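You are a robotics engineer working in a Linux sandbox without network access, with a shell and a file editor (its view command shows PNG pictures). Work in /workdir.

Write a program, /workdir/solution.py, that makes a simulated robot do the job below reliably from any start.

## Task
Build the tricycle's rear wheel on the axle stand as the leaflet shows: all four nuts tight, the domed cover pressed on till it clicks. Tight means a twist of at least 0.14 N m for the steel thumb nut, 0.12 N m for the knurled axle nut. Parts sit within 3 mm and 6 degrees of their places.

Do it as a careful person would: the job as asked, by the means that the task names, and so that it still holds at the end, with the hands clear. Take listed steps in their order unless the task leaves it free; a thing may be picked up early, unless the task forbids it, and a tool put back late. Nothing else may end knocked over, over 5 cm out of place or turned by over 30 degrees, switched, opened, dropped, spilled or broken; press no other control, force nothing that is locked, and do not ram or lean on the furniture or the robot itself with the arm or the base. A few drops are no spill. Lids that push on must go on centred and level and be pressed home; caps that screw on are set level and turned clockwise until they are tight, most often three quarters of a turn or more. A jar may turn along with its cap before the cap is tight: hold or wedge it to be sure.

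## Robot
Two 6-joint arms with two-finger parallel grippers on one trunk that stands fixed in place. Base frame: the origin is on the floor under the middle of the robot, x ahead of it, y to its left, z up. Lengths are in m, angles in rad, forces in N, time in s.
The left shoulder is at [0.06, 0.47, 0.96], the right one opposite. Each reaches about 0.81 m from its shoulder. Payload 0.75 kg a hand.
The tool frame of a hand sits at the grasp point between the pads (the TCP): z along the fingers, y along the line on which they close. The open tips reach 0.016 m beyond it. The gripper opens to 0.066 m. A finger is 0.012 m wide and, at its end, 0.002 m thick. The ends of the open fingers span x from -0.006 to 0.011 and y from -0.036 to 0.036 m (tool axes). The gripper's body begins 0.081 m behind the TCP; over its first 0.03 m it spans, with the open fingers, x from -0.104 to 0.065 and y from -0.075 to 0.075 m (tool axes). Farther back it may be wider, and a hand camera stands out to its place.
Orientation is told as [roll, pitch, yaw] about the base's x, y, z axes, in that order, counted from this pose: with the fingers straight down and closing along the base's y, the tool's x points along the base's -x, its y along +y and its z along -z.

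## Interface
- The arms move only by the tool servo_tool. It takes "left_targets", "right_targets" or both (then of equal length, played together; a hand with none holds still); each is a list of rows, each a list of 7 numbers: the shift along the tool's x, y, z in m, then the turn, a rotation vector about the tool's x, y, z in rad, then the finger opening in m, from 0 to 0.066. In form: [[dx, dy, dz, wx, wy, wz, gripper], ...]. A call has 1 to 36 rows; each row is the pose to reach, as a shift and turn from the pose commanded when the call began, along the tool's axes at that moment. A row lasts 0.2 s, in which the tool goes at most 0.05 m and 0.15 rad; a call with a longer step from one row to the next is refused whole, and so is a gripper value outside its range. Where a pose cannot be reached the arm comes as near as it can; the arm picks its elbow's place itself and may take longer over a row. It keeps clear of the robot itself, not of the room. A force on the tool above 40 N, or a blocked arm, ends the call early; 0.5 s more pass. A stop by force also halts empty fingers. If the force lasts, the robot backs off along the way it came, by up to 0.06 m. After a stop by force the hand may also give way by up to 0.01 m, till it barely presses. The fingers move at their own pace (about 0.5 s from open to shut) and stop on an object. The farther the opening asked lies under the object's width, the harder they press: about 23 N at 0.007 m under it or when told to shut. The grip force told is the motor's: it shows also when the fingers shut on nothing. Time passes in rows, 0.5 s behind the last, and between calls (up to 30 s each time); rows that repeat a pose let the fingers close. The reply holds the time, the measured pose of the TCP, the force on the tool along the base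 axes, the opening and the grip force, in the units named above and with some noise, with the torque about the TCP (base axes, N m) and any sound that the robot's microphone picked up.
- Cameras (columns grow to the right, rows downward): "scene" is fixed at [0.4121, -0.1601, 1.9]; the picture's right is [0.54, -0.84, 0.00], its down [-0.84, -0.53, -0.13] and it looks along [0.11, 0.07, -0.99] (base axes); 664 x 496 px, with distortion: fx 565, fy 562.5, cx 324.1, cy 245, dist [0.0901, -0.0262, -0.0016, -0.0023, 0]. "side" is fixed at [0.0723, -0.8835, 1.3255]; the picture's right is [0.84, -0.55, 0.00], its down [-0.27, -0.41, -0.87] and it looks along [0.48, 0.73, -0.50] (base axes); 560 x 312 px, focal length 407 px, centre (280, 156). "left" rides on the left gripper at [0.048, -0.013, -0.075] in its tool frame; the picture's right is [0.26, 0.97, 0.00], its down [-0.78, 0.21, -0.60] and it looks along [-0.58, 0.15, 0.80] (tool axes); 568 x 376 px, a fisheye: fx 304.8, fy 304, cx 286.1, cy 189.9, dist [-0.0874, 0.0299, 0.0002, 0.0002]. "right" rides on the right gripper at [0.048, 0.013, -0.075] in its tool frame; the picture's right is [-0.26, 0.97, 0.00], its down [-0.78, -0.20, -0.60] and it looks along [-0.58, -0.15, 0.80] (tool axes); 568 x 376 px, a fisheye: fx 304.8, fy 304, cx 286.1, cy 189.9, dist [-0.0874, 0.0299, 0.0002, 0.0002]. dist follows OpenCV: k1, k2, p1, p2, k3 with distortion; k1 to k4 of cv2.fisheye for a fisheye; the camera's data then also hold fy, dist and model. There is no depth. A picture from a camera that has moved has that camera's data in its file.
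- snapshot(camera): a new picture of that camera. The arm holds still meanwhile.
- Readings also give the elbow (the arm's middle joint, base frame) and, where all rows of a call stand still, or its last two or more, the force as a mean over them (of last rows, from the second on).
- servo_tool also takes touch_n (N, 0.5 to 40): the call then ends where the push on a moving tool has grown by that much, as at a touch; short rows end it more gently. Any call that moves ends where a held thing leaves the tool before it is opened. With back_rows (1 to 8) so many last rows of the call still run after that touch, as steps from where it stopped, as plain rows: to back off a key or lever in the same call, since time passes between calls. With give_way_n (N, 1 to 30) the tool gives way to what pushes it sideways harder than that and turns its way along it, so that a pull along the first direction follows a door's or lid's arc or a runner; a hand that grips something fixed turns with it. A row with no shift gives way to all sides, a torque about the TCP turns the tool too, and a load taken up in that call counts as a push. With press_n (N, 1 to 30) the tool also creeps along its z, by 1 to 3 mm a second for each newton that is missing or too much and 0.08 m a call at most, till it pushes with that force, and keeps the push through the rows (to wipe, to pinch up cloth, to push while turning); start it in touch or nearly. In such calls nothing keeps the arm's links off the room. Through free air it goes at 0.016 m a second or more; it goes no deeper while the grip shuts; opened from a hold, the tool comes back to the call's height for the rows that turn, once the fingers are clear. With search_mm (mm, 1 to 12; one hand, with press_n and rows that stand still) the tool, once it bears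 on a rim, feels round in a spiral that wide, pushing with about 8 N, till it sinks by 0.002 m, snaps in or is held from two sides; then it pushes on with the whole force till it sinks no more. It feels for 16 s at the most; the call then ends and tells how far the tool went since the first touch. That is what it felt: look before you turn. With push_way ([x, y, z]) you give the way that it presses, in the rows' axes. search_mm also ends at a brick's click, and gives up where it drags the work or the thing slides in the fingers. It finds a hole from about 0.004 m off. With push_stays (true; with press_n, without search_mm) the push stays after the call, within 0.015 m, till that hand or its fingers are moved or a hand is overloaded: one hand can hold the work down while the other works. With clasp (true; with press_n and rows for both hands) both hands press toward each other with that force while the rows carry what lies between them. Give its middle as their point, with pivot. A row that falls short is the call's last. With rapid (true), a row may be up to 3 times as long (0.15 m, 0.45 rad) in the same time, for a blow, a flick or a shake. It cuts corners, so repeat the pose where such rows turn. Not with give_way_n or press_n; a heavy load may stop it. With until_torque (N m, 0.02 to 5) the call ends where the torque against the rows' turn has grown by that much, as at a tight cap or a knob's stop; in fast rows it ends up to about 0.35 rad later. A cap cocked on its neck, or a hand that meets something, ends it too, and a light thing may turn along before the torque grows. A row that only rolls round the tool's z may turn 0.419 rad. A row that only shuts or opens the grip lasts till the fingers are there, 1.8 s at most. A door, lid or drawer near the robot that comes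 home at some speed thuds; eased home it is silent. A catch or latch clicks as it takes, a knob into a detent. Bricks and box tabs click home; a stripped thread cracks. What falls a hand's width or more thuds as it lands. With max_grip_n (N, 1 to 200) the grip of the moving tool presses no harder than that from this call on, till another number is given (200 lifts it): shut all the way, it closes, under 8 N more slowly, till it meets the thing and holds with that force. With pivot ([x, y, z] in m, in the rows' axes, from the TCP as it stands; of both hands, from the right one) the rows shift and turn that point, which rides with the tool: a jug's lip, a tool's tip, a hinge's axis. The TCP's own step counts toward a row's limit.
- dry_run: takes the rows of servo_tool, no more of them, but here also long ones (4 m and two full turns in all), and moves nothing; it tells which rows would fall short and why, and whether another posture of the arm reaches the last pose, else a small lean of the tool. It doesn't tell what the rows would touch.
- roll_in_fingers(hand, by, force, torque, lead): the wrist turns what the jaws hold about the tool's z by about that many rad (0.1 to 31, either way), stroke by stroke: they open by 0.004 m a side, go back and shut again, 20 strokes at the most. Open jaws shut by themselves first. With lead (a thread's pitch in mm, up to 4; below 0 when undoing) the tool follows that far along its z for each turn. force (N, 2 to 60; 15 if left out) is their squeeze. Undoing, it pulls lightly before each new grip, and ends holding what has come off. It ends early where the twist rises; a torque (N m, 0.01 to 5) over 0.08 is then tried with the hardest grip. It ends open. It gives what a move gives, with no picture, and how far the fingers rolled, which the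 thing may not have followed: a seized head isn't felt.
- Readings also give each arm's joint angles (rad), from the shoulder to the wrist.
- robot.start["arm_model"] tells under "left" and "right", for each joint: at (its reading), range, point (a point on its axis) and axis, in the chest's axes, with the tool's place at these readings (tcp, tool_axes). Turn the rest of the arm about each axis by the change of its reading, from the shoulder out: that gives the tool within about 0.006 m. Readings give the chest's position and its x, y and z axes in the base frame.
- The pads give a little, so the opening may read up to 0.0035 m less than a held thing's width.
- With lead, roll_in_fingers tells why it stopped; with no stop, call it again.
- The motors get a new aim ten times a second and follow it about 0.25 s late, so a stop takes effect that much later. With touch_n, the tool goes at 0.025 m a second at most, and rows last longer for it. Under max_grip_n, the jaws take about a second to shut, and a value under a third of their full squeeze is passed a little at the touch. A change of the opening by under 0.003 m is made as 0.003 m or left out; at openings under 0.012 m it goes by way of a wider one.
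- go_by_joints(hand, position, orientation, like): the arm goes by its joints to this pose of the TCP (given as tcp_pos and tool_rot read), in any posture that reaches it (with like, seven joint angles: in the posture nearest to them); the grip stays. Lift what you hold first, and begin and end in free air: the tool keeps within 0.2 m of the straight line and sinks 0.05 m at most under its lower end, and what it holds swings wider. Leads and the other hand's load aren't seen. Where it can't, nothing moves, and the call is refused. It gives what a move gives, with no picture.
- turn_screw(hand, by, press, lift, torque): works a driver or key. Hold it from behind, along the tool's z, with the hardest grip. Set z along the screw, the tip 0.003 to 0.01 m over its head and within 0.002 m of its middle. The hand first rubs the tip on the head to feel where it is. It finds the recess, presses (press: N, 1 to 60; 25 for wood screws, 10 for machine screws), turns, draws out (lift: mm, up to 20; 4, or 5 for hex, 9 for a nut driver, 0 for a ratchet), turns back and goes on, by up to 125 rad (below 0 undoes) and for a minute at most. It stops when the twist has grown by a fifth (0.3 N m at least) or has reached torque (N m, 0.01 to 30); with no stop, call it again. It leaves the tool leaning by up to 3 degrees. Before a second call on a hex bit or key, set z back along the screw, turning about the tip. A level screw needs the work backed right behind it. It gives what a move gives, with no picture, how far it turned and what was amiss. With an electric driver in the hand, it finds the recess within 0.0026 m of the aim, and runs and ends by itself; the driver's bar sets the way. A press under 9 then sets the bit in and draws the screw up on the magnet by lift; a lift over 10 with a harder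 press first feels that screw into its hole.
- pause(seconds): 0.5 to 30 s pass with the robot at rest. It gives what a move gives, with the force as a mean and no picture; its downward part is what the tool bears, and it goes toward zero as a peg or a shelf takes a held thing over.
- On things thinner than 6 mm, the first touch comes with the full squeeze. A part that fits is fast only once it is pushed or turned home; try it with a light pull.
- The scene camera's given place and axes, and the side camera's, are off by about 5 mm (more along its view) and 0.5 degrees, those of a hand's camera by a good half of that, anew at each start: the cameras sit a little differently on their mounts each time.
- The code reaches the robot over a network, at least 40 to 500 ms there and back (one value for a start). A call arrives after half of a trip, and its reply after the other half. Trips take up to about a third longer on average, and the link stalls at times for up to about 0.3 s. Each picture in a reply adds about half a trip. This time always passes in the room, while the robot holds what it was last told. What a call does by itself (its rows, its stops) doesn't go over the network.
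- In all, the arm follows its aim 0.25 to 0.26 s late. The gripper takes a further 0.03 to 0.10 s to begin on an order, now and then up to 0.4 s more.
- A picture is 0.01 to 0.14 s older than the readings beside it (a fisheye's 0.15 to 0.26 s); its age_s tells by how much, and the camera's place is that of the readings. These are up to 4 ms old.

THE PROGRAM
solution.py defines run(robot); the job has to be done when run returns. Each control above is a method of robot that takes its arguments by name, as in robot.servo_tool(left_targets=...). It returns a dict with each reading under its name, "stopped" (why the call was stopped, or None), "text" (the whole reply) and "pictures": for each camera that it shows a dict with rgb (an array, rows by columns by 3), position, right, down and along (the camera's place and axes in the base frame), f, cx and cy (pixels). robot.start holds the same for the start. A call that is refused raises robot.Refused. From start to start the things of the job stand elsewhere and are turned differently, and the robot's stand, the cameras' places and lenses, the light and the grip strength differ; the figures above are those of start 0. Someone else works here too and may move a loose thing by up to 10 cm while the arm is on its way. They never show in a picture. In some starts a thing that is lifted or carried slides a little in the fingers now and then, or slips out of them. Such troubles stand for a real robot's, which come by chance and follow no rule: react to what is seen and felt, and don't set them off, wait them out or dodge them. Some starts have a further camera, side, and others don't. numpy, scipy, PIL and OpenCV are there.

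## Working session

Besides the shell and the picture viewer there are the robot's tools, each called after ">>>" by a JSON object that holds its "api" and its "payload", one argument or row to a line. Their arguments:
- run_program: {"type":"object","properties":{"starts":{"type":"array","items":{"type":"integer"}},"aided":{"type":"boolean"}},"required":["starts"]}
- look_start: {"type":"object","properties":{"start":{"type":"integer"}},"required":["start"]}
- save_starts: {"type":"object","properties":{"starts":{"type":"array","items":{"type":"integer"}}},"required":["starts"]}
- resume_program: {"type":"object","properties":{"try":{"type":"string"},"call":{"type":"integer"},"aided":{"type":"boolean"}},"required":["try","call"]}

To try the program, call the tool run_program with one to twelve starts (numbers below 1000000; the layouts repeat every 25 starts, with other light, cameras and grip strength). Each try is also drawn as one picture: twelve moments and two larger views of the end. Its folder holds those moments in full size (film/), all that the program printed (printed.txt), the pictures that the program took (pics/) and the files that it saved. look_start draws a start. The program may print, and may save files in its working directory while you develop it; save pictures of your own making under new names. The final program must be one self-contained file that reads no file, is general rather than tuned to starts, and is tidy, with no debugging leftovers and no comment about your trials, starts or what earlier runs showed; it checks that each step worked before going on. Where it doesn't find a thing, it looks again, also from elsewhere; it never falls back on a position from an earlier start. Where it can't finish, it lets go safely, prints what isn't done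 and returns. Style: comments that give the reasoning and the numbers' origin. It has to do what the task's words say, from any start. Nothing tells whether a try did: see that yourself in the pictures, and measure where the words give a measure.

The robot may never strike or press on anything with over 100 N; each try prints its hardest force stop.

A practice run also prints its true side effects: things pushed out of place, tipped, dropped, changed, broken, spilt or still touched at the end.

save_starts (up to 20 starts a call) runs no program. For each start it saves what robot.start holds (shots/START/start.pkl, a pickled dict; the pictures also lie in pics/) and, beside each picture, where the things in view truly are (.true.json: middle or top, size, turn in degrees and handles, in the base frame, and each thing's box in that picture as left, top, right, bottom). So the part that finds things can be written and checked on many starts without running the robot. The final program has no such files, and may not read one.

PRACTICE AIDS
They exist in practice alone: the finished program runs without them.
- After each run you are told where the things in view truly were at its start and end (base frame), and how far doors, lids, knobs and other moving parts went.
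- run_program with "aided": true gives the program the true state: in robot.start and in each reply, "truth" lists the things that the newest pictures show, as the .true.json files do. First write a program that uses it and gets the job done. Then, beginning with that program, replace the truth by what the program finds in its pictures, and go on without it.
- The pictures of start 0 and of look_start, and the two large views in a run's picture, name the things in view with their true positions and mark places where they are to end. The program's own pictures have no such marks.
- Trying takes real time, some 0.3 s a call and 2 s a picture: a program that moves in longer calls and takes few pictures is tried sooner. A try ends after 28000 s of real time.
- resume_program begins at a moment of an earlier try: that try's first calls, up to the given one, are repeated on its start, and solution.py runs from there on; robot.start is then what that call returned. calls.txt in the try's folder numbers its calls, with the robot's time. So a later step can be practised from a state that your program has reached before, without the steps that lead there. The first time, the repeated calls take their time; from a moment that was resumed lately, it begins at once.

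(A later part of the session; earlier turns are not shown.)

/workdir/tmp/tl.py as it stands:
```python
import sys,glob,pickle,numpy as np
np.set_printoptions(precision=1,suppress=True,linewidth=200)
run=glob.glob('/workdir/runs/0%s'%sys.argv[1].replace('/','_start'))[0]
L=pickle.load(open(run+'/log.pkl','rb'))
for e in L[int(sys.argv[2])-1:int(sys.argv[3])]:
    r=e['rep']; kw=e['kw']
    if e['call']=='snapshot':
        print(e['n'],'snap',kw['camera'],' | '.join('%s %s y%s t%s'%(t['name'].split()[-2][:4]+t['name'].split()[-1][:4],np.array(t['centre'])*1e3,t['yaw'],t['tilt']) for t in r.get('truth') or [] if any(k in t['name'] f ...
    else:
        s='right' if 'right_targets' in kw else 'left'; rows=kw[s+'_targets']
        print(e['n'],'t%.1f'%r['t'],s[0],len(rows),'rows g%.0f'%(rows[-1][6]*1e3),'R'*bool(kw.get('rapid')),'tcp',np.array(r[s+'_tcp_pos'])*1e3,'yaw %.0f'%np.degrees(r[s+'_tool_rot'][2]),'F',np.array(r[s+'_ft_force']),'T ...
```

```bash
cd /workdir; grep -n -B22 -A14 "\[733\] stopped" runs/042_start133/out.txt | cut -c1-165; python3 tmp/tl.py 42/133 726 735 washer stand bush| cut -c1-220
```

```text
212- [674]   closed 24.8 of 26.0 32.9 moved [-0.3 -0.5  0. ]
213- [676]   hold m 0.75/0.72 n 146 shift [ 0.4  0.1 -0. ] turn [ 0.5  0.7 -0. ] w 24.8 est-true [-1.2  1.5 -0.9] z 30.3 tilt 0 yaw 120.0
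214- [676] put on bush ease 0.64 
215- [678] stand shifted [-1.4 -0.4  0. ] match 0.62/0.60
216- [678]   hold m 0.63/0.56 n 148 shift [ 0.2 -0.  -0.2] turn [-0.1 -0.6  0. ] w 24.8 est-true [-1.1  1.4 -1. ] z 106.3 tilt 1 yaw 129.0
217- [684]   hold m 0.63/0.61 n 147 shift [ 0.2 -0.1 -0.1] turn [ 0.4  0.1 -0. ] w 24.8 est-true [-0.8  1.5 -1.1] z 101.3 tilt 1 yaw 129.0
218- [686]   hold m 0.66/0.63 n 147 shift [-0.1 -0.1  0. ] turn [-0.2 -0.1 -0. ] w 24.8 est-true [-1.   1.2 -1.1] z 98.3 tilt 1 yaw 129.0
219- [686]   line_up [-0.4 -0.2 97.2] tilt [-0.  -0.1 -0.1]
220- [690]   wiggle [ 0.7 -0.1 80.7] tilt [ 0.1 -0.1  0.2]
221- [692]   wiggle [ 0.5 -0.4 74.3] tilt [-0.1 -0.2  0.3]
222- [693]   slide_on [ 1.2 -0.4 68.9] tilt [-0.2 -0.6  0.1]
223- [694]   hold m 0.75/0.67 n 124 shift [ 1.1  0.  -0.3] turn [-1.2 -6.4  0. ] w 24.8 est-true [ 0.   1.5 -1.7] z 68.3 tilt 5 yaw 129.0
224- [698]   gauge m 0.85/0.83 n 122 [ 0.1  0.  58.2] tilt 0.5 est-true [-2.7  0.6 -0.1] z 58.3 tilt 0 yaw 126.0
225-== state 08 at call 698, t=1649, cpu=126
226-   real 82 min
227- [701] pick washer left at [-151.8  229.9    7.8] tilt 0 slant 20 az 10 seat ease 0.00
228- [710]   closed 38.2 of 39.2 33.5 moved [ 0.3  1.2 -0. ]
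229- [712]   hold m 0.52/0.47 n 190 shift [ 0.9 -0.3  0.4] turn [-0.6  0.3  0. ] w 38.2 est-true [-1.5  0.2 -0.9] z 40.3 tilt 1 yaw -90.0
230- [712] set down left
231- [714]   hold m 0.53/0.46 n 192 shift [-0.2  0.2  0.1] turn [-0.4  0.1  0. ] w 38.2 est-true [-1.1  0.  -1. ] z 21.3 tilt 1 yaw -140.0
232- [726] pick washer right at [-93.2  23.6  -0.2] tilt 0 slant 35 az 10 seat ease 0.67
233-      settle 4 [ 5.7 21.5 37.2] [ 2.1 -3.7  2.7]
234:!  [733] stopped: stopped in row 13 (right hand): the force on the tool passed its limit at 40 N (the readings are from after th
235-Trying again: stopped in row 13 (right hand): the force on the tool passed its limit at 40 N (the readings are from after the stop); the commanded pose is now th
236-== state mishap733 at call 733, t=1723, cpu=136
237- [740] find_stand moved [0. 0. 0.]
238- [742] pick washer right at [-93.1  23.8  -0.2] tilt 0 slant 30 az 10 seat ease 0.41
239- [744] stand shifted [4.2 0.2 0. ] match 0.39/0.30
240-      settle 4 [ 0.6 -4.  -0.8] [-0.3  0.6 -0.6]
241- [754]   closed 37.0 of 39.2 32.7 moved [-0.1  0.4  0.1]
242- [756] stand shifted [-3.9  0.3  0. ] match 0.47/0.47
243- [756]   hold m 0.67/0.52 n 182 shift [2.3 0.2 1.2] turn [-0.2  0.9  0. ] w 37.0 est-true [-3.5  1.2  0. ] z 24.3 tilt 1 yaw -133.0
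244- [756] put on washer ease 0.49 
245- [758]   hold m 0.32/0.18 n 180 shift [0. 0. 0.] turn [0. 0. 0.] w 37.0 est-true [-1.   1.9  4.9] z 79.3 tilt 48 yaw -99.0
246-      settle 5 [ 0.7 -1.7  0.4] [-0.1 -0.3 -0.1]
247- [764]   hold m 0.32/0.20 n 157 shift [0. 0. 0.] turn [0. 0. 0.] w 37.0 est-true [-1.9  1.   3.8] z 79.3 tilt 39 yaw -101.0
248- [767]   hold m 0.36/0.15 n 157 shift [0. 0. 0.] turn [0. 0. 0.] w 37.0 est-true [-3.1  0.3  2.8] z 80.3 tilt 29 yaw -104.0
726 snap right wheebush [596. -49. 816.] y126.0 t0 | axlewash [503. -26. 751.] y-143.0 t0 | axlestan [596. -49. 795.] y-90.0 t0
727 t1708.7 r 18 rows g53  tcp [497.1  -5.2 821.5] yaw 20 F [-3.2 -2.2 12.1] Tz -0.13 w 53.0  
728 snap right wheebush [595. -49. 817.] y125.0 t0 | axlewash [503. -26. 751.] y-143.0 t0 | axlestan [596. -49. 795.] y-90.0 t0
729 t1712.9 r 8 rows g53  tcp [497.8   4.3 821.1] yaw 20 F [-11.2  -4.9  25.7] Tz -0.26 w 52.5  
730 t1715.2 r 8 rows g53  tcp [497.9   6.4 820.8] yaw 20 F [-5.6  3.4 26.8] Tz -0.25 w 52.2  
731 t1717.5 r 8 rows g53  tcp [498.    6.4 820.6] yaw 20 F [-8.5 -1.4 30.9] Tz -0.03 w 52.0  
732 t1719.8 r 8 rows g53  tcp [498.1   6.9 820.5] yaw 20 F [-5.9  3.7 32.3] Tz -0.23 w 52.2  
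733 t1723.0 r 15 rows g53  tcp [498.4  11.5 821.5] yaw 21 F [-0.5 -0.3  4.8] Tz -0.06 w 52.7  stopped in row 13 (right hand)
734 t1724.4 l 4 rows g49  tcp [243.6 332.8 987.6] yaw -21 F [-0.3  0.3 -0.7] Tz 0.01 w 49.3  
735 t1725.5 l 1 rows g59  tcp [243.8 333.3 987.4] yaw -21 F [-0.4  1.3  0.1] Tz -0.04 w 59.2  
```

```bash
cd /workdir; grep -n -A75 "belief of the stand" runs/042_start147/out.txt | grep -v "truth" | cut -c1-165
```

```text
216:! belief of the stand shifted
217- [605] pick bush left at [-220.2  407.9   -8.7] tilt 0 slant 30 az -80 seat ease 0.00
218- [611]   closed 24.6 of 26.0 32.6 moved [-0.5  1.  -0.1]
219- [613]   hold m 0.71/0.69 n 153 shift [ 1.3 -0.1  0.7] turn [-0.6  0.8  0. ] w 24.6 est-true [0.4 4.3 1.7] z 23.3 tilt 0 yaw 146.0
220- [613] set down left
221- [615] view not placed
222- [615]   hold m 0.72/0.66 n 157 shift [-0.4 -0.  -0.1] turn [-0.2  0.1  0. ] w 24.6 est-true [1.9 0.5 4.7] z 16.3 tilt 1 yaw -173.0
223-Trying again: something is in the way of the bush.
224-== state mishap617 at call 617, t=1504, cpu=98
225- [621] set down left
226- [623]   hold m 0.73/0.70 n 156 shift [ 0.2  0.1 -0.1] turn [ 0.  -0.4  0. ] w 24.6 est-true [-1.5  0.8  2.7] z 14.3 tilt 7 yaw -173.0
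227- [631] pick bush right at [-187.4   80.5   -0.1] tilt 0 slant 30 az 40 seat ease 0.00
228- [637]   closed 24.0 of 26.0 32.8 moved [-0.8 -0.2 -0.1]
229- [639]   hold m 0.72/0.61 n 138 shift [ 0.5 -0.6  0.1] turn [-0.9 -0.9  0. ] w 24.0 est-true [-1.9  1.5 -1.2] z 32.3 tilt 1 yaw -173.0
230- [639] set down right
231- [641]   hold m 0.63/0.59 n 137 shift [-0.4  0.   0. ] turn [-0.3  0.6 -0. ] w 24.0 est-true [-0.7 -0.9 -1.3] z 21.3 tilt 1 yaw 107.0
232- [648] pick bush right at [-167.6 -257.6   -0.1] tilt 0 slant 0 az 10 seat ease 0.00
233- [655]   closed 24.6 of 26.0 32.6 moved [-0.4 -0.  -0. ]
234- [657]   hold m 0.65/0.55 n 128 shift [-0.6 -0.5 -0.9] turn [-0.3 -0.9  0. ] w 24.6 est-true [-0.7  0.3 -2. ] z 30.3 tilt 1 yaw 107.0
235- [657] set down right
236- [659]   hold m 0.67/0.59 n 129 shift [-0.  -0.1 -0.1] turn [-0.7  0.4  0. ] w 24.6 est-true [-1.   0.1 -1.9] z 22.3 tilt 1 yaw 117.0
237- [666] pick bush right at [-187.4 -180.3   -0.1] tilt 0 slant 0 az 20 seat ease 0.00
238-      settle 1 [ 0.3 -1.   1.2] [-0.1 -0.  -0. ]
239- [673]   closed 24.6 of 26.0 32.7 moved [ 0.9  0.2 -0.2]
240- [675]   hold m 0.55/0.45 n 127 shift [ 0.4 -0.4  0.1] turn [-0.2 -1.2  0. ] w 24.6 est-true [-1.7  0.1 -1.9] z 31.3 tilt 0 yaw 117.0
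241- [675] set down right
242- [677]   hold m 0.63/0.55 n 125 shift [-0.  -0.1  0. ] turn [-0.4  0.1  0. ] w 24.6 est-true [-1.6  0.4 -1.9] z 21.3 tilt 1 yaw 117.0
243- [684] pick bush right at [-187.7 -180.2   -0. ] tilt 0 slant 0 az 20 seat ease 0.00
244-      settle 1 [0.3 1.1 1.2] [ 0.1 -0.4  0.1]
245- [692]   closed 24.6 of 26.0 33.2 moved [ 0.4 -0.8 -0.2]
246- [694]   hold m 0.52/0.42 n 126 shift [ 0.6 -0.3 -0.7] turn [ 0.4 -1.1  0. ] w 24.6 est-true [-1.2  0.4 -1.2] z 31.3 tilt 0 yaw 117.0
247- [694] set down right
248- [696]   hold m 0.61/0.49 n 123 shift [-0.  -0.2  0. ] turn [-0.9  0.4  0. ] w 24.6 est-true [-0.7  0.1 -1.7] z 21.3 tilt 1 yaw 118.0
249- [703] pick bush right at [-188.  -180.5   -0. ] tilt 0 slant 0 az 20 seat ease 0.00
250- [710]   closed 24.5 of 26.0 33.0 moved [ 0.4  0.2 -0.3]
251- [712]   hold m 0.55/0.46 n 124 shift [ 0.5 -0.5 -0.6] turn [-0.1 -0.8 -0. ] w 24.5 est-true [-1.7  0.3 -1.2] z 31.3 tilt 0 yaw 118.0
252-Stopped: no grasp on the bush serves to put it on. Not done: bush, washer, axle nut, cover.
253- [712] set down right
254- [714]   hold m 0.64/0.54 n 124 shift [ 0.1 -0.1 -0.3] turn [-0.4 -0.   0. ] w 24.5 est-true [-0.8  0.8 -1.9] z 21.3 tilt 1 yaw 118.0
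255-settles 149 mean tries 1.11 err pct [0.9 1.7 2.7]
267-!end: calls 721 t=1658 cpu=111
```

```bash
cd /workdir; wc -l src/*.py; cat build.sh; cat src/d_arm.py
```

```text
    74 src/a_math.py
   313 src/b_fit.py
    92 src/c_shapes.py
   331 src/d_arm.py
   165 src/e_find.py
   383 src/f_bench.py
   324 src/g_handle.py
   425 src/h_job.py
  2107 total
#!/bin/bash
# build.sh [experiment file]: with an experiment, the dev harness is appended
cd /workdir
if [ -n "$1" ]; then cat src/*.py dev/harness.py "$1" > solution.py; else cat src/*.py > solution.py; fi
python3 -c "import ast;ast.parse(open('solution.py').read())" && wc -l solution.py


# ---------------------------------------------------------------------- the arms

class Trouble(Exception):
    """The job can't go on, and why."""


class Mishap(Trouble):
    """A step went wrong, but may be tried again."""


ACROSS = np.array([0.0, 1.0, 0.0])
WIDE_OPEN = 66 * MM
# Joint angles here: waist, upper arm from the upright, elbow bend, forearm roll, wrist pitch, hand
# roll. The bounds keep off the stops, the straight elbow and the straight wrist, where it would flip.
LOWEST = np.array([-2.0, -1.0, 0.28, -2.6, 0.3, -2.8])
HIGHEST = np.array([2.0, 1.36, 2.7, 2.6, 2.1, 2.8])
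RESERVE = np.array([0, 0.06, 0.12, 0, 0.15, 0])     # what they leave for a part that is otherwise out of reach
BASE_FRONT, BASE_TOP = 0.195, 0.83      # of the robot's own base, as far as dry runs let a hand come
# Each joint is a spring between its aim and its angle, with dry friction. The figures are fitted to
# the readings of free moves and pushes; "lever" is that of the hand's weight about the joint, in m.
STIFFNESS = np.array([72, 265, 227, 10.4, 37, 10.4])            # N m per rad
FRICTION = np.array([5.8, 2, 2, 1.6, 2, 4]) * 1e-3              # rad that a moving joint trails its aim
FRICTION_PER_LEVER = np.array([0, 23, 21, 26, 9, 0]) * 1e-3     # and more under load
SAG_PER_LEVER = np.array([0, 43, 36, 69, 23, 0]) * 1e-3
SCATTER = np.array([1, 3, 3, 2.5, 2.5, 3]) * 1e-3               # of where a joint comes to rest
JITTER = 0.8 * MM                                               # and of the place that the motors aim for
# What sets the true hand apart from the read one, with its usual size: the joints' zeros, the shift
# and turn of the arm's foot against the bench, and the shift and turn of the camera on the hand.
ERROR_SIZES = np.array([0.015] * 3 + [0.04] * 3 + [0.010] * 3 + [0.010] * 3 + [0.0025] * 3 + [0.004] * 3)


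class Arm:
    """One arm: its kinematics, what its pictures have told of its errors, and its moves."""

    def __init__(self, robot, side):
        self.robot, self.side = robot, side
        model = robot.start["arm_model"][side]
        point = np.array(model["point"])
        self.shoulder = point[1] + robot.start["chest position"]
        self.links = [norm(point[3] - point[1]), norm(point[5] - point[3]), norm(model["tcp"] - point[5])]
        self.errors, self.error_cov = np.zeros(18), np.diag(ERROR_SIZES ** 2)
        self.sounds = ""
        self.read(robot.start)
        self.opening, self.friction = WIDE_OPEN, FRICTION.copy()
        # Rows count from the commanded pose, which no reading tells; `aim` is the estimate of it.
        # The doubt is that of its shift and turn, and of each joint's friction.
        self.doubt = np.diag(np.r_[np.zeros(6), 0.3 * (FRICTION + 0.3 * FRICTION_PER_LEVER)] ** 2)
        self.guess_aim()
        self.mounts = []                        # the camera in the tool frame, as the readings give it
        self.cast = None                        # the camera's tint
        self.held = None                        # the part in the fingers, in the tool frame

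    # Kinematics as read.

    def chain(self, q):
        """TCP, tool axes and the 6 x 6 Jacobian at the joint angles q."""
        p, R, points, axes = self.shoulder, np.eye(3), [], []
        upper, fore, hand = self.links
        for angle, axis, length in zip(q, (UP, ACROSS, ACROSS, UP, ACROSS, UP), (0, upper, fore, 0, hand, 0)):
            points.append(p)
            axes.append(R @ axis)
            R = R @ turn(axis * angle)
            p = p + R[:, 2] * length
        axes = np.array(axes)
        return p, R, np.vstack([cross(axes, p - np.array(points)).T, axes.T])

    def angles(self, p, R):
        upper, fore, hand = self.links
        wrist = p - R[:, 2] * hand - self.shoulder
        bend = np.arccos(np.clip((wrist @ wrist - upper ** 2 - fore ** 2) / (2 * upper * fore), -1, 1))
        waist = azimuth_of(wrist)
        lift = (np.arctan2(norm(wrist[:2]), wrist[2])
                - np.arctan2(fore * np.sin(bend), upper + fore * np.cos(bend)))
        W = (turn(UP * waist) @ turn(ACROSS * (lift + bend))).T @ R
        return np.array([waist, lift, bend, np.arctan2(W[1, 2], W[0, 2]), np.arccos(np.clip(W[2, 2], -1, 1)),
                         np.arctan2(W[2, 1], -W[2, 0])])

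    def read(self, reply):
        R = Rotation.from_euler("xyz", reply[self.side + "_tool_rot"]).as_matrix() @ FINGERS_DOWN
        self.q = self.angles(np.array(reply[self.side + "_tcp_pos"]), R)
        self.width = reply[self.side + "_gripper_width"]
        self.sounds += reply.get("heard") or ""

    # Kinematics as calibrated.

    def pose(self, q=None):
        """Where the hand truly is, in the bench's frame."""
        p, R, _ = self.chain((self.q if q is None else q) + self.errors[:6])
        foot = turn(self.errors[9:12])
        return self.shoulder + self.errors[6:9] + foot @ (p - self.shoulder), foot @ R

    def solve(self, p, R):
        foot = turn(self.errors[9:12])
        return self.angles(self.shoulder + (p - self.shoulder - self.errors[6:9]) @ foot,
                           foot.T @ R) - self.errors[:6]

    def slack(self, p, R, stretch=False):
        """How far (rad) the joint nearest to its bound is inside it; below 0 the pose is out of reach."""
        q = self.solve(p, R)
        return (np.minimum(q - LOWEST, HIGHEST - q) + stretch * RESERVE).min()

    def base_gap(self, p, R):
        """From the hand at this pose to the robot's base, which the arm avoids by its own readings."""
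        if p[0] > BASE_FRONT + 0.2 or p[2] > BASE_TOP + 0.1:
            return np.inf
        p, R, _ = self.chain(self.solve(p, R))
        X = p + hand_points(WIDE_OPEN) @ R.T
        return np.maximum(X[:, 0] - BASE_FRONT, X[:, 2] - BASE_TOP).min()

    def mount(self):
        p, R = (np.mean(values, 0) for values in zip(*self.mounts))
        return p, Rotation.from_matrix(R).as_matrix()

    def camera(self, q):
        """The camera's true pose, and how it changes (shift, turn) with each of the errors."""
        p, R = self.pose(q)
        offset, axes = self.mount()
        eye = p + R @ (offset + self.errors[12:15])
        joints = self.chain(q + self.errors[:6])[2]
        J = np.zeros((6, 18))
        J[:, :6] = np.vstack([joints[:3] - skew(eye - p) @ joints[3:], joints[3:]])
        J[:, 6:12] = np.block([[np.eye(3), -skew(eye - self.shoulder)], [np.zeros((3, 3)), np.eye(3)]])
        J[:, 12:] = np.kron(np.eye(2), R)
        return eye, R @ turn(self.errors[15:]) @ axes, J

    def hand_in(self, view):
        """The hand's pose when the view was taken, from the camera's."""
        offset, axes = self.mount()
        R = view.R @ (turn(self.errors[15:]) @ axes).T
        return view.p - R @ (offset + self.errors[12:15]), R

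    def calibrate_mount(self, picture):
        """The fingers show where the camera sits on the hand."""
        view = self.view_of(picture)
        view.hidden = View(picture).hidden
        offset, axes = self.mount()
        view.p, view.R = offset, axes
        fingers = [Body(f"finger {s}", ACROSS * s * self.width / 2) for s in (1, -1)]
        edges = [visible_edges(view, finger) for finger in fingers]
        points = np.vstack([finger.p + edge[0] for finger, edge in zip(fingers, edges)])
        shifts = np.mgrid[-8:8.1:0.8, -7:7.1:0.8, -9:9.1:1.5].reshape(3, -1).T * MM
        score = edge_agreement(view, edge_map(view, 1.5), view.project(points - shifts[:, None]),
                               np.vstack([edge[2] for edge in edges]))
        expect(view, ERROR_SIZES[12], ERROR_SIZES[15])
        view.p = offset + shifts[score.argmax()]
        fit([view], fingers, (5, 4, 3, 2, 1.5))
        if view.match < 0.7:
            return False
        self.errors[12:] = np.r_[view.p - offset, rotvec(view.R @ axes.T)]
        self.error_cov[12:, 12:] = view.cov + np.diag([0.3 * MM] * 3 + [0.001] * 3) ** 2
        return True

    def view_of(self, picture):
        """The picture as a View at the calibrated pose, with the fingers masked out."""
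        view = View(picture, 1.0 if self.cast is None else self.cast)
        p, R, _ = self.chain(self.q)
        self.mounts.append(((view.p - p) @ R, R.T @ view.R))
        offset, axes = self.mount()
        R = view.R @ axes.T
        view.q = self.q = self.angles(view.p - R @ offset, R)     # the picture has the newest reading
        # The joints creep and flex a little between pictures, so old pictures slowly lose weight.
        self.error_cov[6:12, 6:12] += np.diag([0.3 * MM] * 3 + [0.0004] * 3) ** 2
        self.expect_view(view)
        p, R = self.pose()
        mask = np.zeros(view.hidden.shape, np.uint8)
        share = np.linspace(0, 1, 5)[:, None, None, None]     # straight edges bend in a fisheye
        for side in (1, -1):
            for piece in FINGER:
                corners = (piece + ACROSS * self.width / 2) * (1, side, 1)
                points = (corners[:, None] * share + corners * (1 - share)).reshape(-1, 3)
                cv2.fillConvexPoly(mask, cv2.convexHull(view.project(p + points @ R.T).astype(np.int32)), 1)
        view.hidden |= cv2.dilate(mask, np.ones((7, 7))) > 0
        return view

    def expect_view(self, view):
        """Set a view to the camera's calibrated pose, free to move by as much as that is in doubt."""
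        view.p, view.R, J = self.camera(view.q)
        view.cov = J @ self.error_cov @ J.T + np.diag([0.15 * MM] * 3 + [0.0006] * 3) ** 2
        view.prior, view.placed = (view.p.copy(), view.R.copy(), np.linalg.inv(view.cov)), False
        return view.prior

    def snapshot(self):
        picture = self.robot.snapshot(camera=self.side)["pictures"][self.side]
        if self.cast is None:       # the first picture is a wide one, with the table in it
            self.cast = colour_cast(picture)
        return self.view_of(picture)

    def learn(self, view, prior):
        """Kalman step: take the view's fitted pose into the errors."""
        p, R, information = prior
        gain = self.error_cov @ self.camera(view.q)[2].T @ information
        self.errors += gain @ np.r_[view.p - p, rotvec(view.R @ R.T)]
        self.error_cov -= gain @ (np.linalg.inv(information) - view.cov) @ gain.T

    # The commanded pose.

    def lead(self, q, way):
        """How far the aim is ahead of joints that slide up (way 1) or down (-1) in angle, or hang free (0)."""
        lever = -self.chain(q)[2][2]
        return way * np.maximum(self.friction + FRICTION_PER_LEVER * np.abs(lever), 5e-4) - SAG_PER_LEVER * lever

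    def aim_change(self):
        """How the joints' aims change with a shift of the commanded pose and a turn about the shoulder."""
        p, _, J = self.chain(self.aim)
        return np.linalg.solve(J, np.block([[np.eye(3), -skew(p - self.shoulder)], [np.zeros((3, 3)), np.eye(3)]]))

    def guess_aim(self):
        """Start afresh: the aim lies somewhere within each joint's friction."""
        self.aim = self.q + self.lead(self.q, 0)
        band = np.linalg.solve(self.aim_change(), np.diag(self.lead(self.q, 1) - self.lead(self.q, 0)))
        self.doubt[:6], self.doubt[:, :6] = 0, 0
        self.doubt[:6, :6] = band @ band.T

    def track_aim(self, miss, way, far):
        """Kalman step after a free move `far` long: where the joints came to rest tells of aim and friction."""
        self.doubt += np.diag([0.15 * MM + 0.02 * far] * 3 + [2e-4 + 0.02 * far] * 3 + [1e-4] * 6) ** 2
        H = np.c_[self.aim_change(), -np.diag(way)]
        noise = np.diag(SCATTER / np.maximum(np.abs(way), 0.05)) ** 2   # a joint that stood still tells nothing
        noise += JITTER ** 2 * H[:, :3] @ H[:, :3].T
        gain = self.doubt @ H.T @ np.linalg.inv(H @ self.doubt @ H.T + noise)
        change = gain @ np.clip(miss, -0.04, 0.04)
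        self.aim = self.aim + H[:, :6] @ change[:6]
        self.friction = np.clip(self.friction + change[6:], FRICTION - 0.005, FRICTION + 0.005)
        self.doubt -= gain @ H @ self.doubt

    # Moves.

    def rows_between(self, start, end, pace):
        """Joint aims from `start` to `end`, in steps a tenth under the 0.05 m and 0.15 rad that a row may go."""
        for n in itertools.count(1):
            rows = np.linspace(start, end, n + 1)
            poses = [self.chain(row) for row in rows]
            if all(norm(p1 - p0) < 0.044 * pace and norm(rotvec(R0.T @ R1)) < 0.138 * pace
                   for (p0, R0, _), (p1, R1, _) in zip(poses, poses[1:])):
                return list(rows[1:])

    def send(self, aims, **options):
        """Play these joint aims as rows. False if `until_torque` ended it."""
        rows = [row for start, end in zip([self.aim] + aims, aims)
                for row in self.rows_between(start, end, 3 if options.get("rapid") else 1)]
        while rows:
            part, rows = rows[:36], rows[36:]
            p0, R0, _ = self.chain(self.aim)
            targets = [[*((p - p0) @ R0).tolist(), *rotvec(R0.T @ R).tolist(), float(self.opening)]
                       for p, R, _ in map(self.chain, part)]
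            try:
                reply = self.robot.servo_tool(**{self.side + "_targets": targets}, **options)
            except self.robot.Refused as refusal:
                raise Mishap(f"a move was refused ({refusal})")
            self.read(reply)
            stop = reply["stopped"] or ("out of reach" in reply["text"] and "the arm fell short of its aim")
            if stop:
                self.guess_aim()    # a stop sets the commanded pose anew
                if "torque grew" in stop:
                    return False
                raise Mishap(stop)
            self.aim = part[-1]
        return True

    def follow(self, path, rest=1, free=True, opening=None, **options):
        """Take the joints along `path`, leading each by its friction.

        `rest`: rows to stand still at the end. `free`: nothing is touched. With an `opening`, the
        fingers go there before the arm moves.
        """
        start, last, way, aims = self.pose()[0], self.q, np.zeros(6), []
        if opening is not None:
            self.opening, aims = opening, [self.aim]
        for q in path:
            # A joint with no way to go is aimed at the middle of its friction, where jitter moves it least.
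            way += np.minimum(np.abs(q - last) / 0.003, 1) * (np.sign(q - last) - way)
            aims.append(q + self.lead(q, way))
            last = q
        if not self.send(aims + aims[-1:] * rest, **options):
            return False
        if free and rest:
            self.track_aim(self.q - last, way, norm(self.pose()[0] - start))
        return True

    def torques(self, force):
        return self.chain(self.q)[2][:3].T @ (force * np.ones(3))

    def dip(self, depth):
        """The change of joint aims that lies `depth` lower and, if the hand is held up, pushes straight down."""
        bend = self.torques(-UP) / STIFFNESS
        return bend * depth / (bend @ self.torques(-UP))

    def push(self, force):
        """Lean on what the hand touches with this force (N); with none, take all strain off it."""
        torques = self.torques(force)
        aim = self.q + self.lead(self.q, np.clip(torques / 0.1, -1, 1)) + torques / STIFFNESS
        self.send([self.aim + (aim - self.aim) * share for share in (0.35, 0.7, 1, 1)])

    def line(self, p, R, step=0.03, start=None):
        """Joint angles along the straight way to a pose, eased at both ends."""
        p0, R0 = start or self.pose()
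        w = rotvec(R @ R0.T)
        n = int(max(norm(p - p0) / step, norm(w) / 0.1)) + 1
        return [self.solve(p0 + (p - p0) * s, turn(w * s) @ R0) for s in eased(n)]

    def move(self, p, R, step=0.03, **options):
        return self.follow(self.line(p, R, step), **options)

    def arc(self, start, end, step=0.04):
        """A long way: straight in the joints, which never takes the wrist through its flip."""
        (p0, R0), (p1, R1) = self.pose(start), self.pose(end)
        n = int(max(norm(p1 - p0) / step, norm(rotvec(R1 @ R0.T)) / 0.11, np.abs(end - start).max() / 0.2)) + 1
        return [start + (end - start) * s for s in eased(n)]

    def settle(self, p, R, tolerance, tries, step):
        """Go to a pose and correct until the TCP is within `tolerance` (m; one, or one per axis)."""
        for tried in range(tries):
            if norm((self.pose()[0] - p) / tolerance) < 1 + 0.15 * tried:
                break
            self.move(p, R, step, rest=2)

    def rise(self, height, rest=0):
        p, R = self.pose()
        self.move(p + UP * height, R, 0.012, rest=rest)

    def grip(self, opening):
        self.opening = float(np.clip(opening, 0, WIDE_OPEN))
        self.send([self.aim])


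def eased(n):
    """Shares of a way in about n steps; longer ways get short first and last steps against sway."""
    steps = np.ones(n) if n < 3 else np.r_[0.4, np.ones(n - 1), 0.4, 0.2]
    return np.cumsum(steps) / steps.sum()
```

```bash
cd /workdir; cat src/g_handle.py
```

```text
# -------------------------------------------------------- taking and passing parts

PINCH = np.array([3.5, 0, 11]) * MM     # in the tool frame: where the toed-in fingertips press
TIP_CORNERS = FINGER[0][:2]
# For each part, in mm: the width that the fingers meet, the best height to pinch it at, and the
# height of what lies under the fingertips there (on the board, on the part or on the wheel).
GRIPS = {kind: np.array(sizes) * MM for kind, sizes in {
    "collar": (21.4, 7, 0), "studded disc": (21.6, 26, 12), "tyre": (19.3, 14, 8),
    "drilled disc": (32.2, 10, 2.7), "thumb nut": (19.8, 15.5, 0), "bush": (26, 15, 10), "washer": (39.2, 3, 0),
    "axle nut": (21, 9, 2), "cover": (38, 10, 2.5)}.items()}
TYRE_WALL = 76.3 * MM       # radius of the middle of the tyre's wall
PLAY = 14 * MM              # the fingers come down this much wider than the part
SPARE = 10 * MM             # and let go of it by this much, where there is less room
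CROSSING = 107 * MM         # height over the board at which a part clears the axle
HOVER = 32 * MM             # height over a grasp from which the hand looks and comes down
SPINS = np.arange(0, 360, 10) * DEG
SLANTS = np.arange(0, 51, 5) * DEG      # far from the shoulder, the fingers have to lean outwards


def grasp(kind, spin, slant, side=1):
    """A part as it sits in the hand, taken with the fingers at `slant` to its axis.

    The tyre is too wide for the hand and is taken by its wall, on the hand's left or right `side`.
    """
    _, height, ledge = GRIPS[kind]
    R = leaning(spin, slant)
    p = -R @ PINCH + (side * TYRE_WALL * R[:, 1] if kind == "tyre" else 0)
    p[2] += max(height, ledge + 0.8 * MM - ((TIP_CORNERS - PINCH) @ R[2]).min())
    return Body(kind, -p @ R, R.T)


def hand_for(held, p, R):
    """The hand's pose that puts what it holds at the pose p, R."""
    R = R @ held.R.T
    return p - R @ held.p, R


def pinched(held):
    """The point on a held part's axis that lies between the fingertips, in the tool frame."""
    return held.p + held.axis * GRIPS[held.kind][1]


def lowest_point(body):
    """Height of the lowest point of a part, however it is turned."""
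    _, _, _, outer, z0, z1 = body.shape.tubes.T
    return body.p[2] + (np.minimum(z0 * body.axis[2], z1 * body.axis[2]) - outer * np.sin(body.tilt)).min()


def lowest_tip(p, R, opening):
    return p[2] + (TIP_CORNERS @ R[2]).min() - abs(R[2, 1]) * opening / 2


class Handler(Bench):
    """Finds parts, picks them up, and passes or turns them until the right hand holds them well."""

    def __init__(self, robot):
        super().__init__(robot)
        # For the part whose turn it is: how many mishaps there were, and the hand's axes in each failed grasp.
        self.setbacks, self.failed = 0, []

    def ease(self, arm, p, R, opening, but=None, rise=HOVER, stretch=False):
        """Up to 1: how well a hand reaches a pose from above and has room there; 0 or less: not at all."""
        reach = (min(arm.slack(p, R, stretch), arm.slack(p + UP * rise, R, stretch)) - 0.015) / 0.3
        if reach <= 0:
            return 0.0
        room = (self.clearance(arm, p, R, opening, but) - 1 * MM) / (4.5 * MM)
        return min(reach, room, 1) * (0.6 + 0.2 * np.cos(arm.solve(p, R)[[3, 5]]).sum())

    def best_seat(self, held, seats):
        """Of the seats (poses in the wheel's frame), the easiest for this hold: (ease, seat)."""
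        def ease(seat):
            part = seat.borne_by(self.wheel.p + UP * 2 * MM, self.wheel.R)      # it may slide the last 2 mm
            return self.ease(self.right, *hand_for(held, part.p, part.R), GRIPS[held.kind][0] + SPARE,
                             rise=CROSSING - seat.p[2])

        return max(((ease(seat), seat) for seat in seats), key=lambda way: way[0])

    def grasps(self, arm, part, slants, stretch=False):
        """The grasps that this arm can take on a part where it lies: (ease, slant, the part in the hand)."""
        opening = GRIPS[part.kind][0] + PLAY
        for slant, spin, side in itertools.product(slants, SPINS, (1, -1) if part.kind == "tyre" else (1,)):
            held = grasp(part.kind, spin, slant, side)
            p, R = hand_for(held, part.p, part.R)
            if R[2, 2] > -0.53 or abs(R[2, 1]) > 0.3:       # from above, and closing about level
                continue
            floor = max(self.floor(p + R @ (PINCH + ACROSS * s * opening / 2)) for s in (1, -1))
            short = max(floor + 0.5 * MM - lowest_tip(p, R, opening), 0)
            if short < 3 * MM:
                held.p = held.p - UP * short @ R
                ease = self.ease(arm, p + UP * short, R, opening, part, stretch=stretch)
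                if ease > 0:
                    failures = sum(norm(rotvec(R @ other.T)) < 20 * DEG for other in self.failed)
                    yield ease * (1 - 2 * abs(R[2, 1])) * (1 - short / (6 * MM)) * 0.5 ** failures, slant, held

    def locate(self, kind):
        """The part of this kind, freshly seen from close by; if it was moved, it is sought again."""
        for attempt in range(6):
            parts = [body for body in self.loose if body.kind == kind]
            if not parts:
                self.survey()
                continue
            part = max(parts, key=lambda body: (self.screened(body.middle), body.merit))
            for distance in (0.12 + RADIUS[kind], 0.25):
                view = self.look_at(self.nearer_arm(part.p), part.middle, distance, attempt + self.setbacks)
                self.loose = [body for body in self.loose if body is not part]
                if view is None:
                    continue
                found = self.recognise(view, part.middle, SMALL if kind in SMALL else (kind,))
                if not found:
                    self.spot_big(view)
                    self.spot_small(view)
                    if sum(body.kind == kind for body in self.loose) >= len(parts):     # it lies elsewhere now
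                        break
                    found = self.recognise(view, part.middle, (kind,), least=0.33)
                if found:
                    if found.kind in EITHER_WAY_UP and found.axis @ part.axis < -0.7:   # its top end stays the same
                        found.p, found.R = found.p + found.axis * HEIGHT[found.kind], found.R * (1, -1, -1)
                    self.note(found)
                    if found.kind == kind and found in self.loose:
                        found.views = [view]
                        return found
        raise Trouble(f"the {kind} is nowhere to be seen")

    def check_grip(self, arm, kind):
        if arm.width < GRIPS[kind][0] - 6 * MM:
            raise Mishap(f"the {kind} is not between the fingers")

    def close_on(self, arm, kind):
        arm.grip(0)
        self.check_grip(arm, kind)

    def let_go(self, arm, kind, rise=HOVER):
        """Take the strain off the arm first, or it would spring and drag things as the fingers open."""
        arm.push(0)
        arm.held = None
        arm.grip(GRIPS[kind][0] + SPARE)
        arm.rise(rise, rest=2)

    def seen_again(self, view, part, others):
        """The part as a close view shows it. A big outline also tells of an error in the hand's height."""
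        trials = []
        for reach, up in [(0, 0), (9, 0)] + [(9, up) for up in (-6, -3, 3, 6)] * (part.kind in BIG):
            trial = part.copy()
            if up:      # such an error may have made it look tilted
                trial.p, trial.R = part.p + UP * up * MM, swing(part.axis, UP) @ part.R
            shifted_to_edges(view, view.edges(), trial, reach * MM, 1 * MM, others)
            self.refine(trial, [view], part.resting and not up, others, (4 if reach else 6, 4, 3, 2, 1.5), part.resting)
            trials.append((evidence(trial, abs(up) / 100), trial))
        return max(trials, key=lambda trial: trial[0])[1]

    def pick(self, arm, part, held, giver=None):
        """Take a part with this grasp, from where it lies or from the other hand."""
        p, R = hand_for(held, part.p, part.R)
        if not giver:
            self.rest(self.other(arm))
        self.failed.append(R)       # until it has worked
        arm.opening = GRIPS[part.kind][0] + PLAY
        self.cross_to(arm, p + UP * HOVER, R)
        view = self.look(arm)
        others = self.standing() if giver else self.things(part)
        seen = self.seen_again(view, part, others)
        if seen.match < 0.38 or norm(seen.middle - part.middle) > 12 * MM:
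            raise Mishap(f"the {part.kind} is not where it was seen")
        if norm(seen.middle - part.middle) < 3 * MM:    # two views fix its height better than one
            self.refine(seen, [view] + part.views, False, others, (2, 1.5), steady=part.resting)
        p = p + seen.middle - part.middle
        arm.settle(p + UP * 12 * MM, R, np.array([1.2, 1.2, 3]) * MM, 4, 0.012)
        arm.settle(p, R, np.array([1, 1, 0.7]) * MM, 6, 0.005)
        self.close_on(arm, part.kind)
        arm.held = held = seen.within(*arm.pose())
        if part.kind != "tyre":     # the fingers centre it
            held.p = held.p - ACROSS * pinched(held)[1]
        if giver:
            self.let_go(giver, part.kind, 0.05)
            self.rest(giver)
        else:
            self.loose = [body for body in self.loose if body is not part]
            arm.rise(HOVER, rest=2)
        self.check_hold(arm)
        self.failed.pop()

    def check_hold(self, arm):
        """Look, and measure how the part sits in the hand, where it may have slid or swung."""
        view, held = self.look(arm), arm.held
        self.check_grip(arm, held.kind)
        p, R = arm.hand_in(view)
        x, z = np.mgrid[-7:7.1:0.7, -7:7.1:1.0].reshape(2, -1) * MM
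        shifts, guesses = np.c_[x, 0 * x, z] @ R.T, []
        rolls = np.arange(-3, 4) * 0.025 if held.kind == "tyre" else [0]    # it hangs out to one side
        for pivot, roll in itertools.product((0, -0.1, 0.1, -0.2, 0.2), rolls):
            trial = held.within(PINCH, np.eye(3)).borne_by(p + R @ PINCH, R @ turn(np.array([roll, pivot, 0])))
            local, _, normal, _ = visible_edges(view, trial, self.standing(), 5)
            if len(local):
                uv = view.project(trial.p + local @ trial.R.T + shifts[:, None])
                score = edge_agreement(view, view.edges(), uv, normal) - 5 * np.hypot(x, z) - 0.2 * abs(pivot)
                guesses.append((score.max(), trial.p + shifts[score.argmax()], trial.R))
        guesses.sort(key=lambda guess: -guess[0])
        trials = [expect(held.borne_by(p, R), 1.5 * MM, 0.1, 0.03) for _ in range(len(rolls) + 2)]
        for body, guess in zip(trials[1:], guesses):
            _, body.p, body.R = guess
        for body in trials:
            fit([view], [body], (3, 2, 1.5), self.standing())
        # Bright metal mirrors all sorts of edges, so a new pose has to fit better than the old one.
        body = max(trials, key=lambda body: body.match + 0.03 * (body is trials[0]))
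        if body.match > 0.4:
            arm.held = body.within(p, R)
        return body

    def screened(self, X):
        """Whether the finished wheel would stand between the hands and these places."""
        return np.linalg.norm(X - self.axle - (0.06, 0, 0), axis=-1) < 0.135

    def free_spots(self, arm, kind):
        """Places on the board, and their merit: nothing lies near, and this hand and the right one reach them."""
        x, y = np.mgrid[-0.12:0.121:0.02, -0.36:0.361:0.02].reshape(2, -1)
        X = self.board.p + np.c_[x, y, 0 * x] @ self.board.R.T
        room = np.min([body.shape.distance((X + UP * 0.008 - body.p) @ body.R) for body in self.standing()]
                      + [np.linalg.norm(X - place, axis=1) - 0.015 for place in self.doubtful()], 0) - RADIUS[kind]
        own, far = (np.linalg.norm((X - hand.shoulder)[:, :2], axis=1) for hand in (arm, self.right))
        # Up to 0.5 m from its shoulder a hand can lean any way; at 0.62 m it still has some choice.
        reach = np.abs(far - (0.5 if arm is self.right else 0.62)) / 0.2 + np.maximum(own - 0.62, 0) / 0.1
        return X, np.minimum(room / 0.045, 1) - reach - 3 * self.screened(X) - 9 * (room < 0.012) - 9 * (far > 0.7)

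    def way_down(self, arm, held):
        """The best way to put a held part on a free spot: merit, and the hand's pose.

        Within 30 degrees of upright, a part rights itself. One that the hand can't turn so far is laid
        on its side, in such a way that leaning fingers can take it from its top.
        """
        spots, merit = self.free_spots(arm, held.kind)
        upright, best = -rotvec(swing(FINGERS_DOWN @ held.axis, UP))[1], (-np.inf, None, None)
        leans = np.clip(wrap(upright + np.array([0, 8, -8, 90, -90]) * DEG), -31 * DEG, 50 * DEG)
        for lean, i, azimuth in itertools.product(dict.fromkeys(leans), np.argsort(-merit)[:10], SPINS[::2]):
            R = leaning(azimuth, lean)
            body = Body(held.kind, R @ held.p, R @ held.R)
            worth = merit[i] - (2 * body.tilt if body.tilt < 30 * DEG else 1.5 + abs(body.tilt - 90 * DEG))
            if worth + 1 > best[0]:
                if body.tilt >= 30 * DEG:
                    from_top = leaning(azimuth_of(-body.axis), 45 * DEG)
                    worth -= 2 * (self.right.slack(spots[i] + UP * 0.02, from_top) < 0.1)
                p = spots[i] - body.middle * (1, 1, 0) - UP * min(lowest_point(body), lowest_tip(np.zeros(3), R, 0))
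                ease = self.ease(arm, p, R, GRIPS[held.kind][0] + PLAY)
                if ease > 0 and worth + ease > best[0]:
                    best = (worth + ease, p, R)
        return best

    def set_down(self, arm):
        merit, p, R = self.way_down(arm, arm.held)
        if merit < -5:
            raise Trouble(f"there is no place to put the {arm.held.kind} down")
        self.cross_to(arm, p + UP * 20 * MM, R)
        self.check_hold(arm)
        body = arm.held.borne_by(p, R)
        p = p + UP * (self.board.p[2] - min(lowest_point(body), lowest_tip(p, R, 0)))
        arm.move(p + UP * 5 * MM, R, 0.008, rest=2)
        arm.move(p - UP * 1 * MM, R, 0.004, rest=2, free=False)
        if arm.pose()[0][2] > p[2] + 4 * MM:
            self.strange.append(body.middle)
            raise Mishap(f"something is in the way of the {body.kind}")
        self.loose += self.held(arm)
        self.let_go(arm, body.kind)

    def hand_over(self, seats):
        """The tyre is too big for any free spot, so it goes from the left hand to the right in the air."""
        left, right = self.arms
        centre, apart = np.array([0.47, 0, self.board.p[2] + 0.13]), 38 * DEG
        self.rest(right)
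        for _ in range(2):      # the second time with its sag in the fingers known
            self.cross_to(left, *hand_for(left.held, centre, turn(UP * (-apart - bearing(left.held.R.T)))))
            self.check_hold(left)
        tyre, = self.held(left)
        ways = [grasp("tyre", apart - azimuth_of(tyre.R[:, 0]), slant, -1) for slant in SLANTS[4:]]
        held = max(ways, key=lambda held: min(self.ease(right, *hand_for(held, tyre.p, tyre.R), 0),
                                              self.best_seat(held, seats)[0]))
        self.pick(right, tyre, held, left)

    def choose_grasp(self, part, seats):
        """The arm and its grasp: one that also serves on a seat, else one to stand the part better."""
        seat_ease, ways = {}, []
        for ease, slant, held in self.grasps(self.right, part, SLANTS):
            # Only the drilled disc's spin in the hand matters on the seat, and the tyre's side.
            key = (slant, held.p[1] > 0.03, bearing(held.R.T) if part.kind == "drilled disc" else 0)
            if key not in seat_ease:
                seat_ease[key] = self.best_seat(held, seats)[0]
            if seat_ease[key] > 0:
                ways.append((min(ease, seat_ease[key]) + 0.2 * ease - 0.3 * slant, self.right, held))
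        for stretch in (False, True):
            ways = ways or list(self.first_grasps(part, stretch))
        if not ways:
            raise Mishap(f"neither hand can get at the {part.kind}")
        return max(ways, key=lambda way: way[0])[1:]

    def first_grasps(self, part, stretch):
        """Grasps on a part that is out of the right hand's easy reach, or lies askew: (merit, arm, hold)."""
        for arm in self.arms:
            best, slants = {}, np.arange(-170, 181, 10) * DEG
            if stretch:     # so far out, few slants serve
                slants = np.arange(-180, 180, 2.5) * DEG
            for ease, slant, held in self.grasps(arm, part, slants, stretch):
                if part.kind == "tyre" and arm is self.left and held.p[1] < 0 and slant > 15 * DEG:
                    yield 9 + ease - abs(slant - 30 * DEG), arm, held       # this way it can be handed over
                best[slant] = max(best.get(slant, (0, None)), (ease, held), key=lambda way: way[0])
            for ease, held in best.values():
                yield ease * (1 + 3 * stretch) + self.way_down(arm, held)[0], arm, held

    def take(self, kind, seats):
        """Get a part into the right hand, held so that it can go on one of the seats; gives that seat."""
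        for _ in range(10):
            if self.left.held and kind == "tyre" and self.left.held.p[1] < 0:
                self.hand_over(seats)
            elif self.left.held:
                self.set_down(self.left)
            elif self.right.held:
                ease, seat = self.best_seat(self.right.held, seats)
                if ease > 0:
                    return seat
                self.set_down(self.right)
            else:
                part = self.locate(kind)
                arm, held = self.choose_grasp(part, seats)
                self.pick(arm, part, held)
        raise Trouble(f"no grasp on the {kind} serves to put it on")
```

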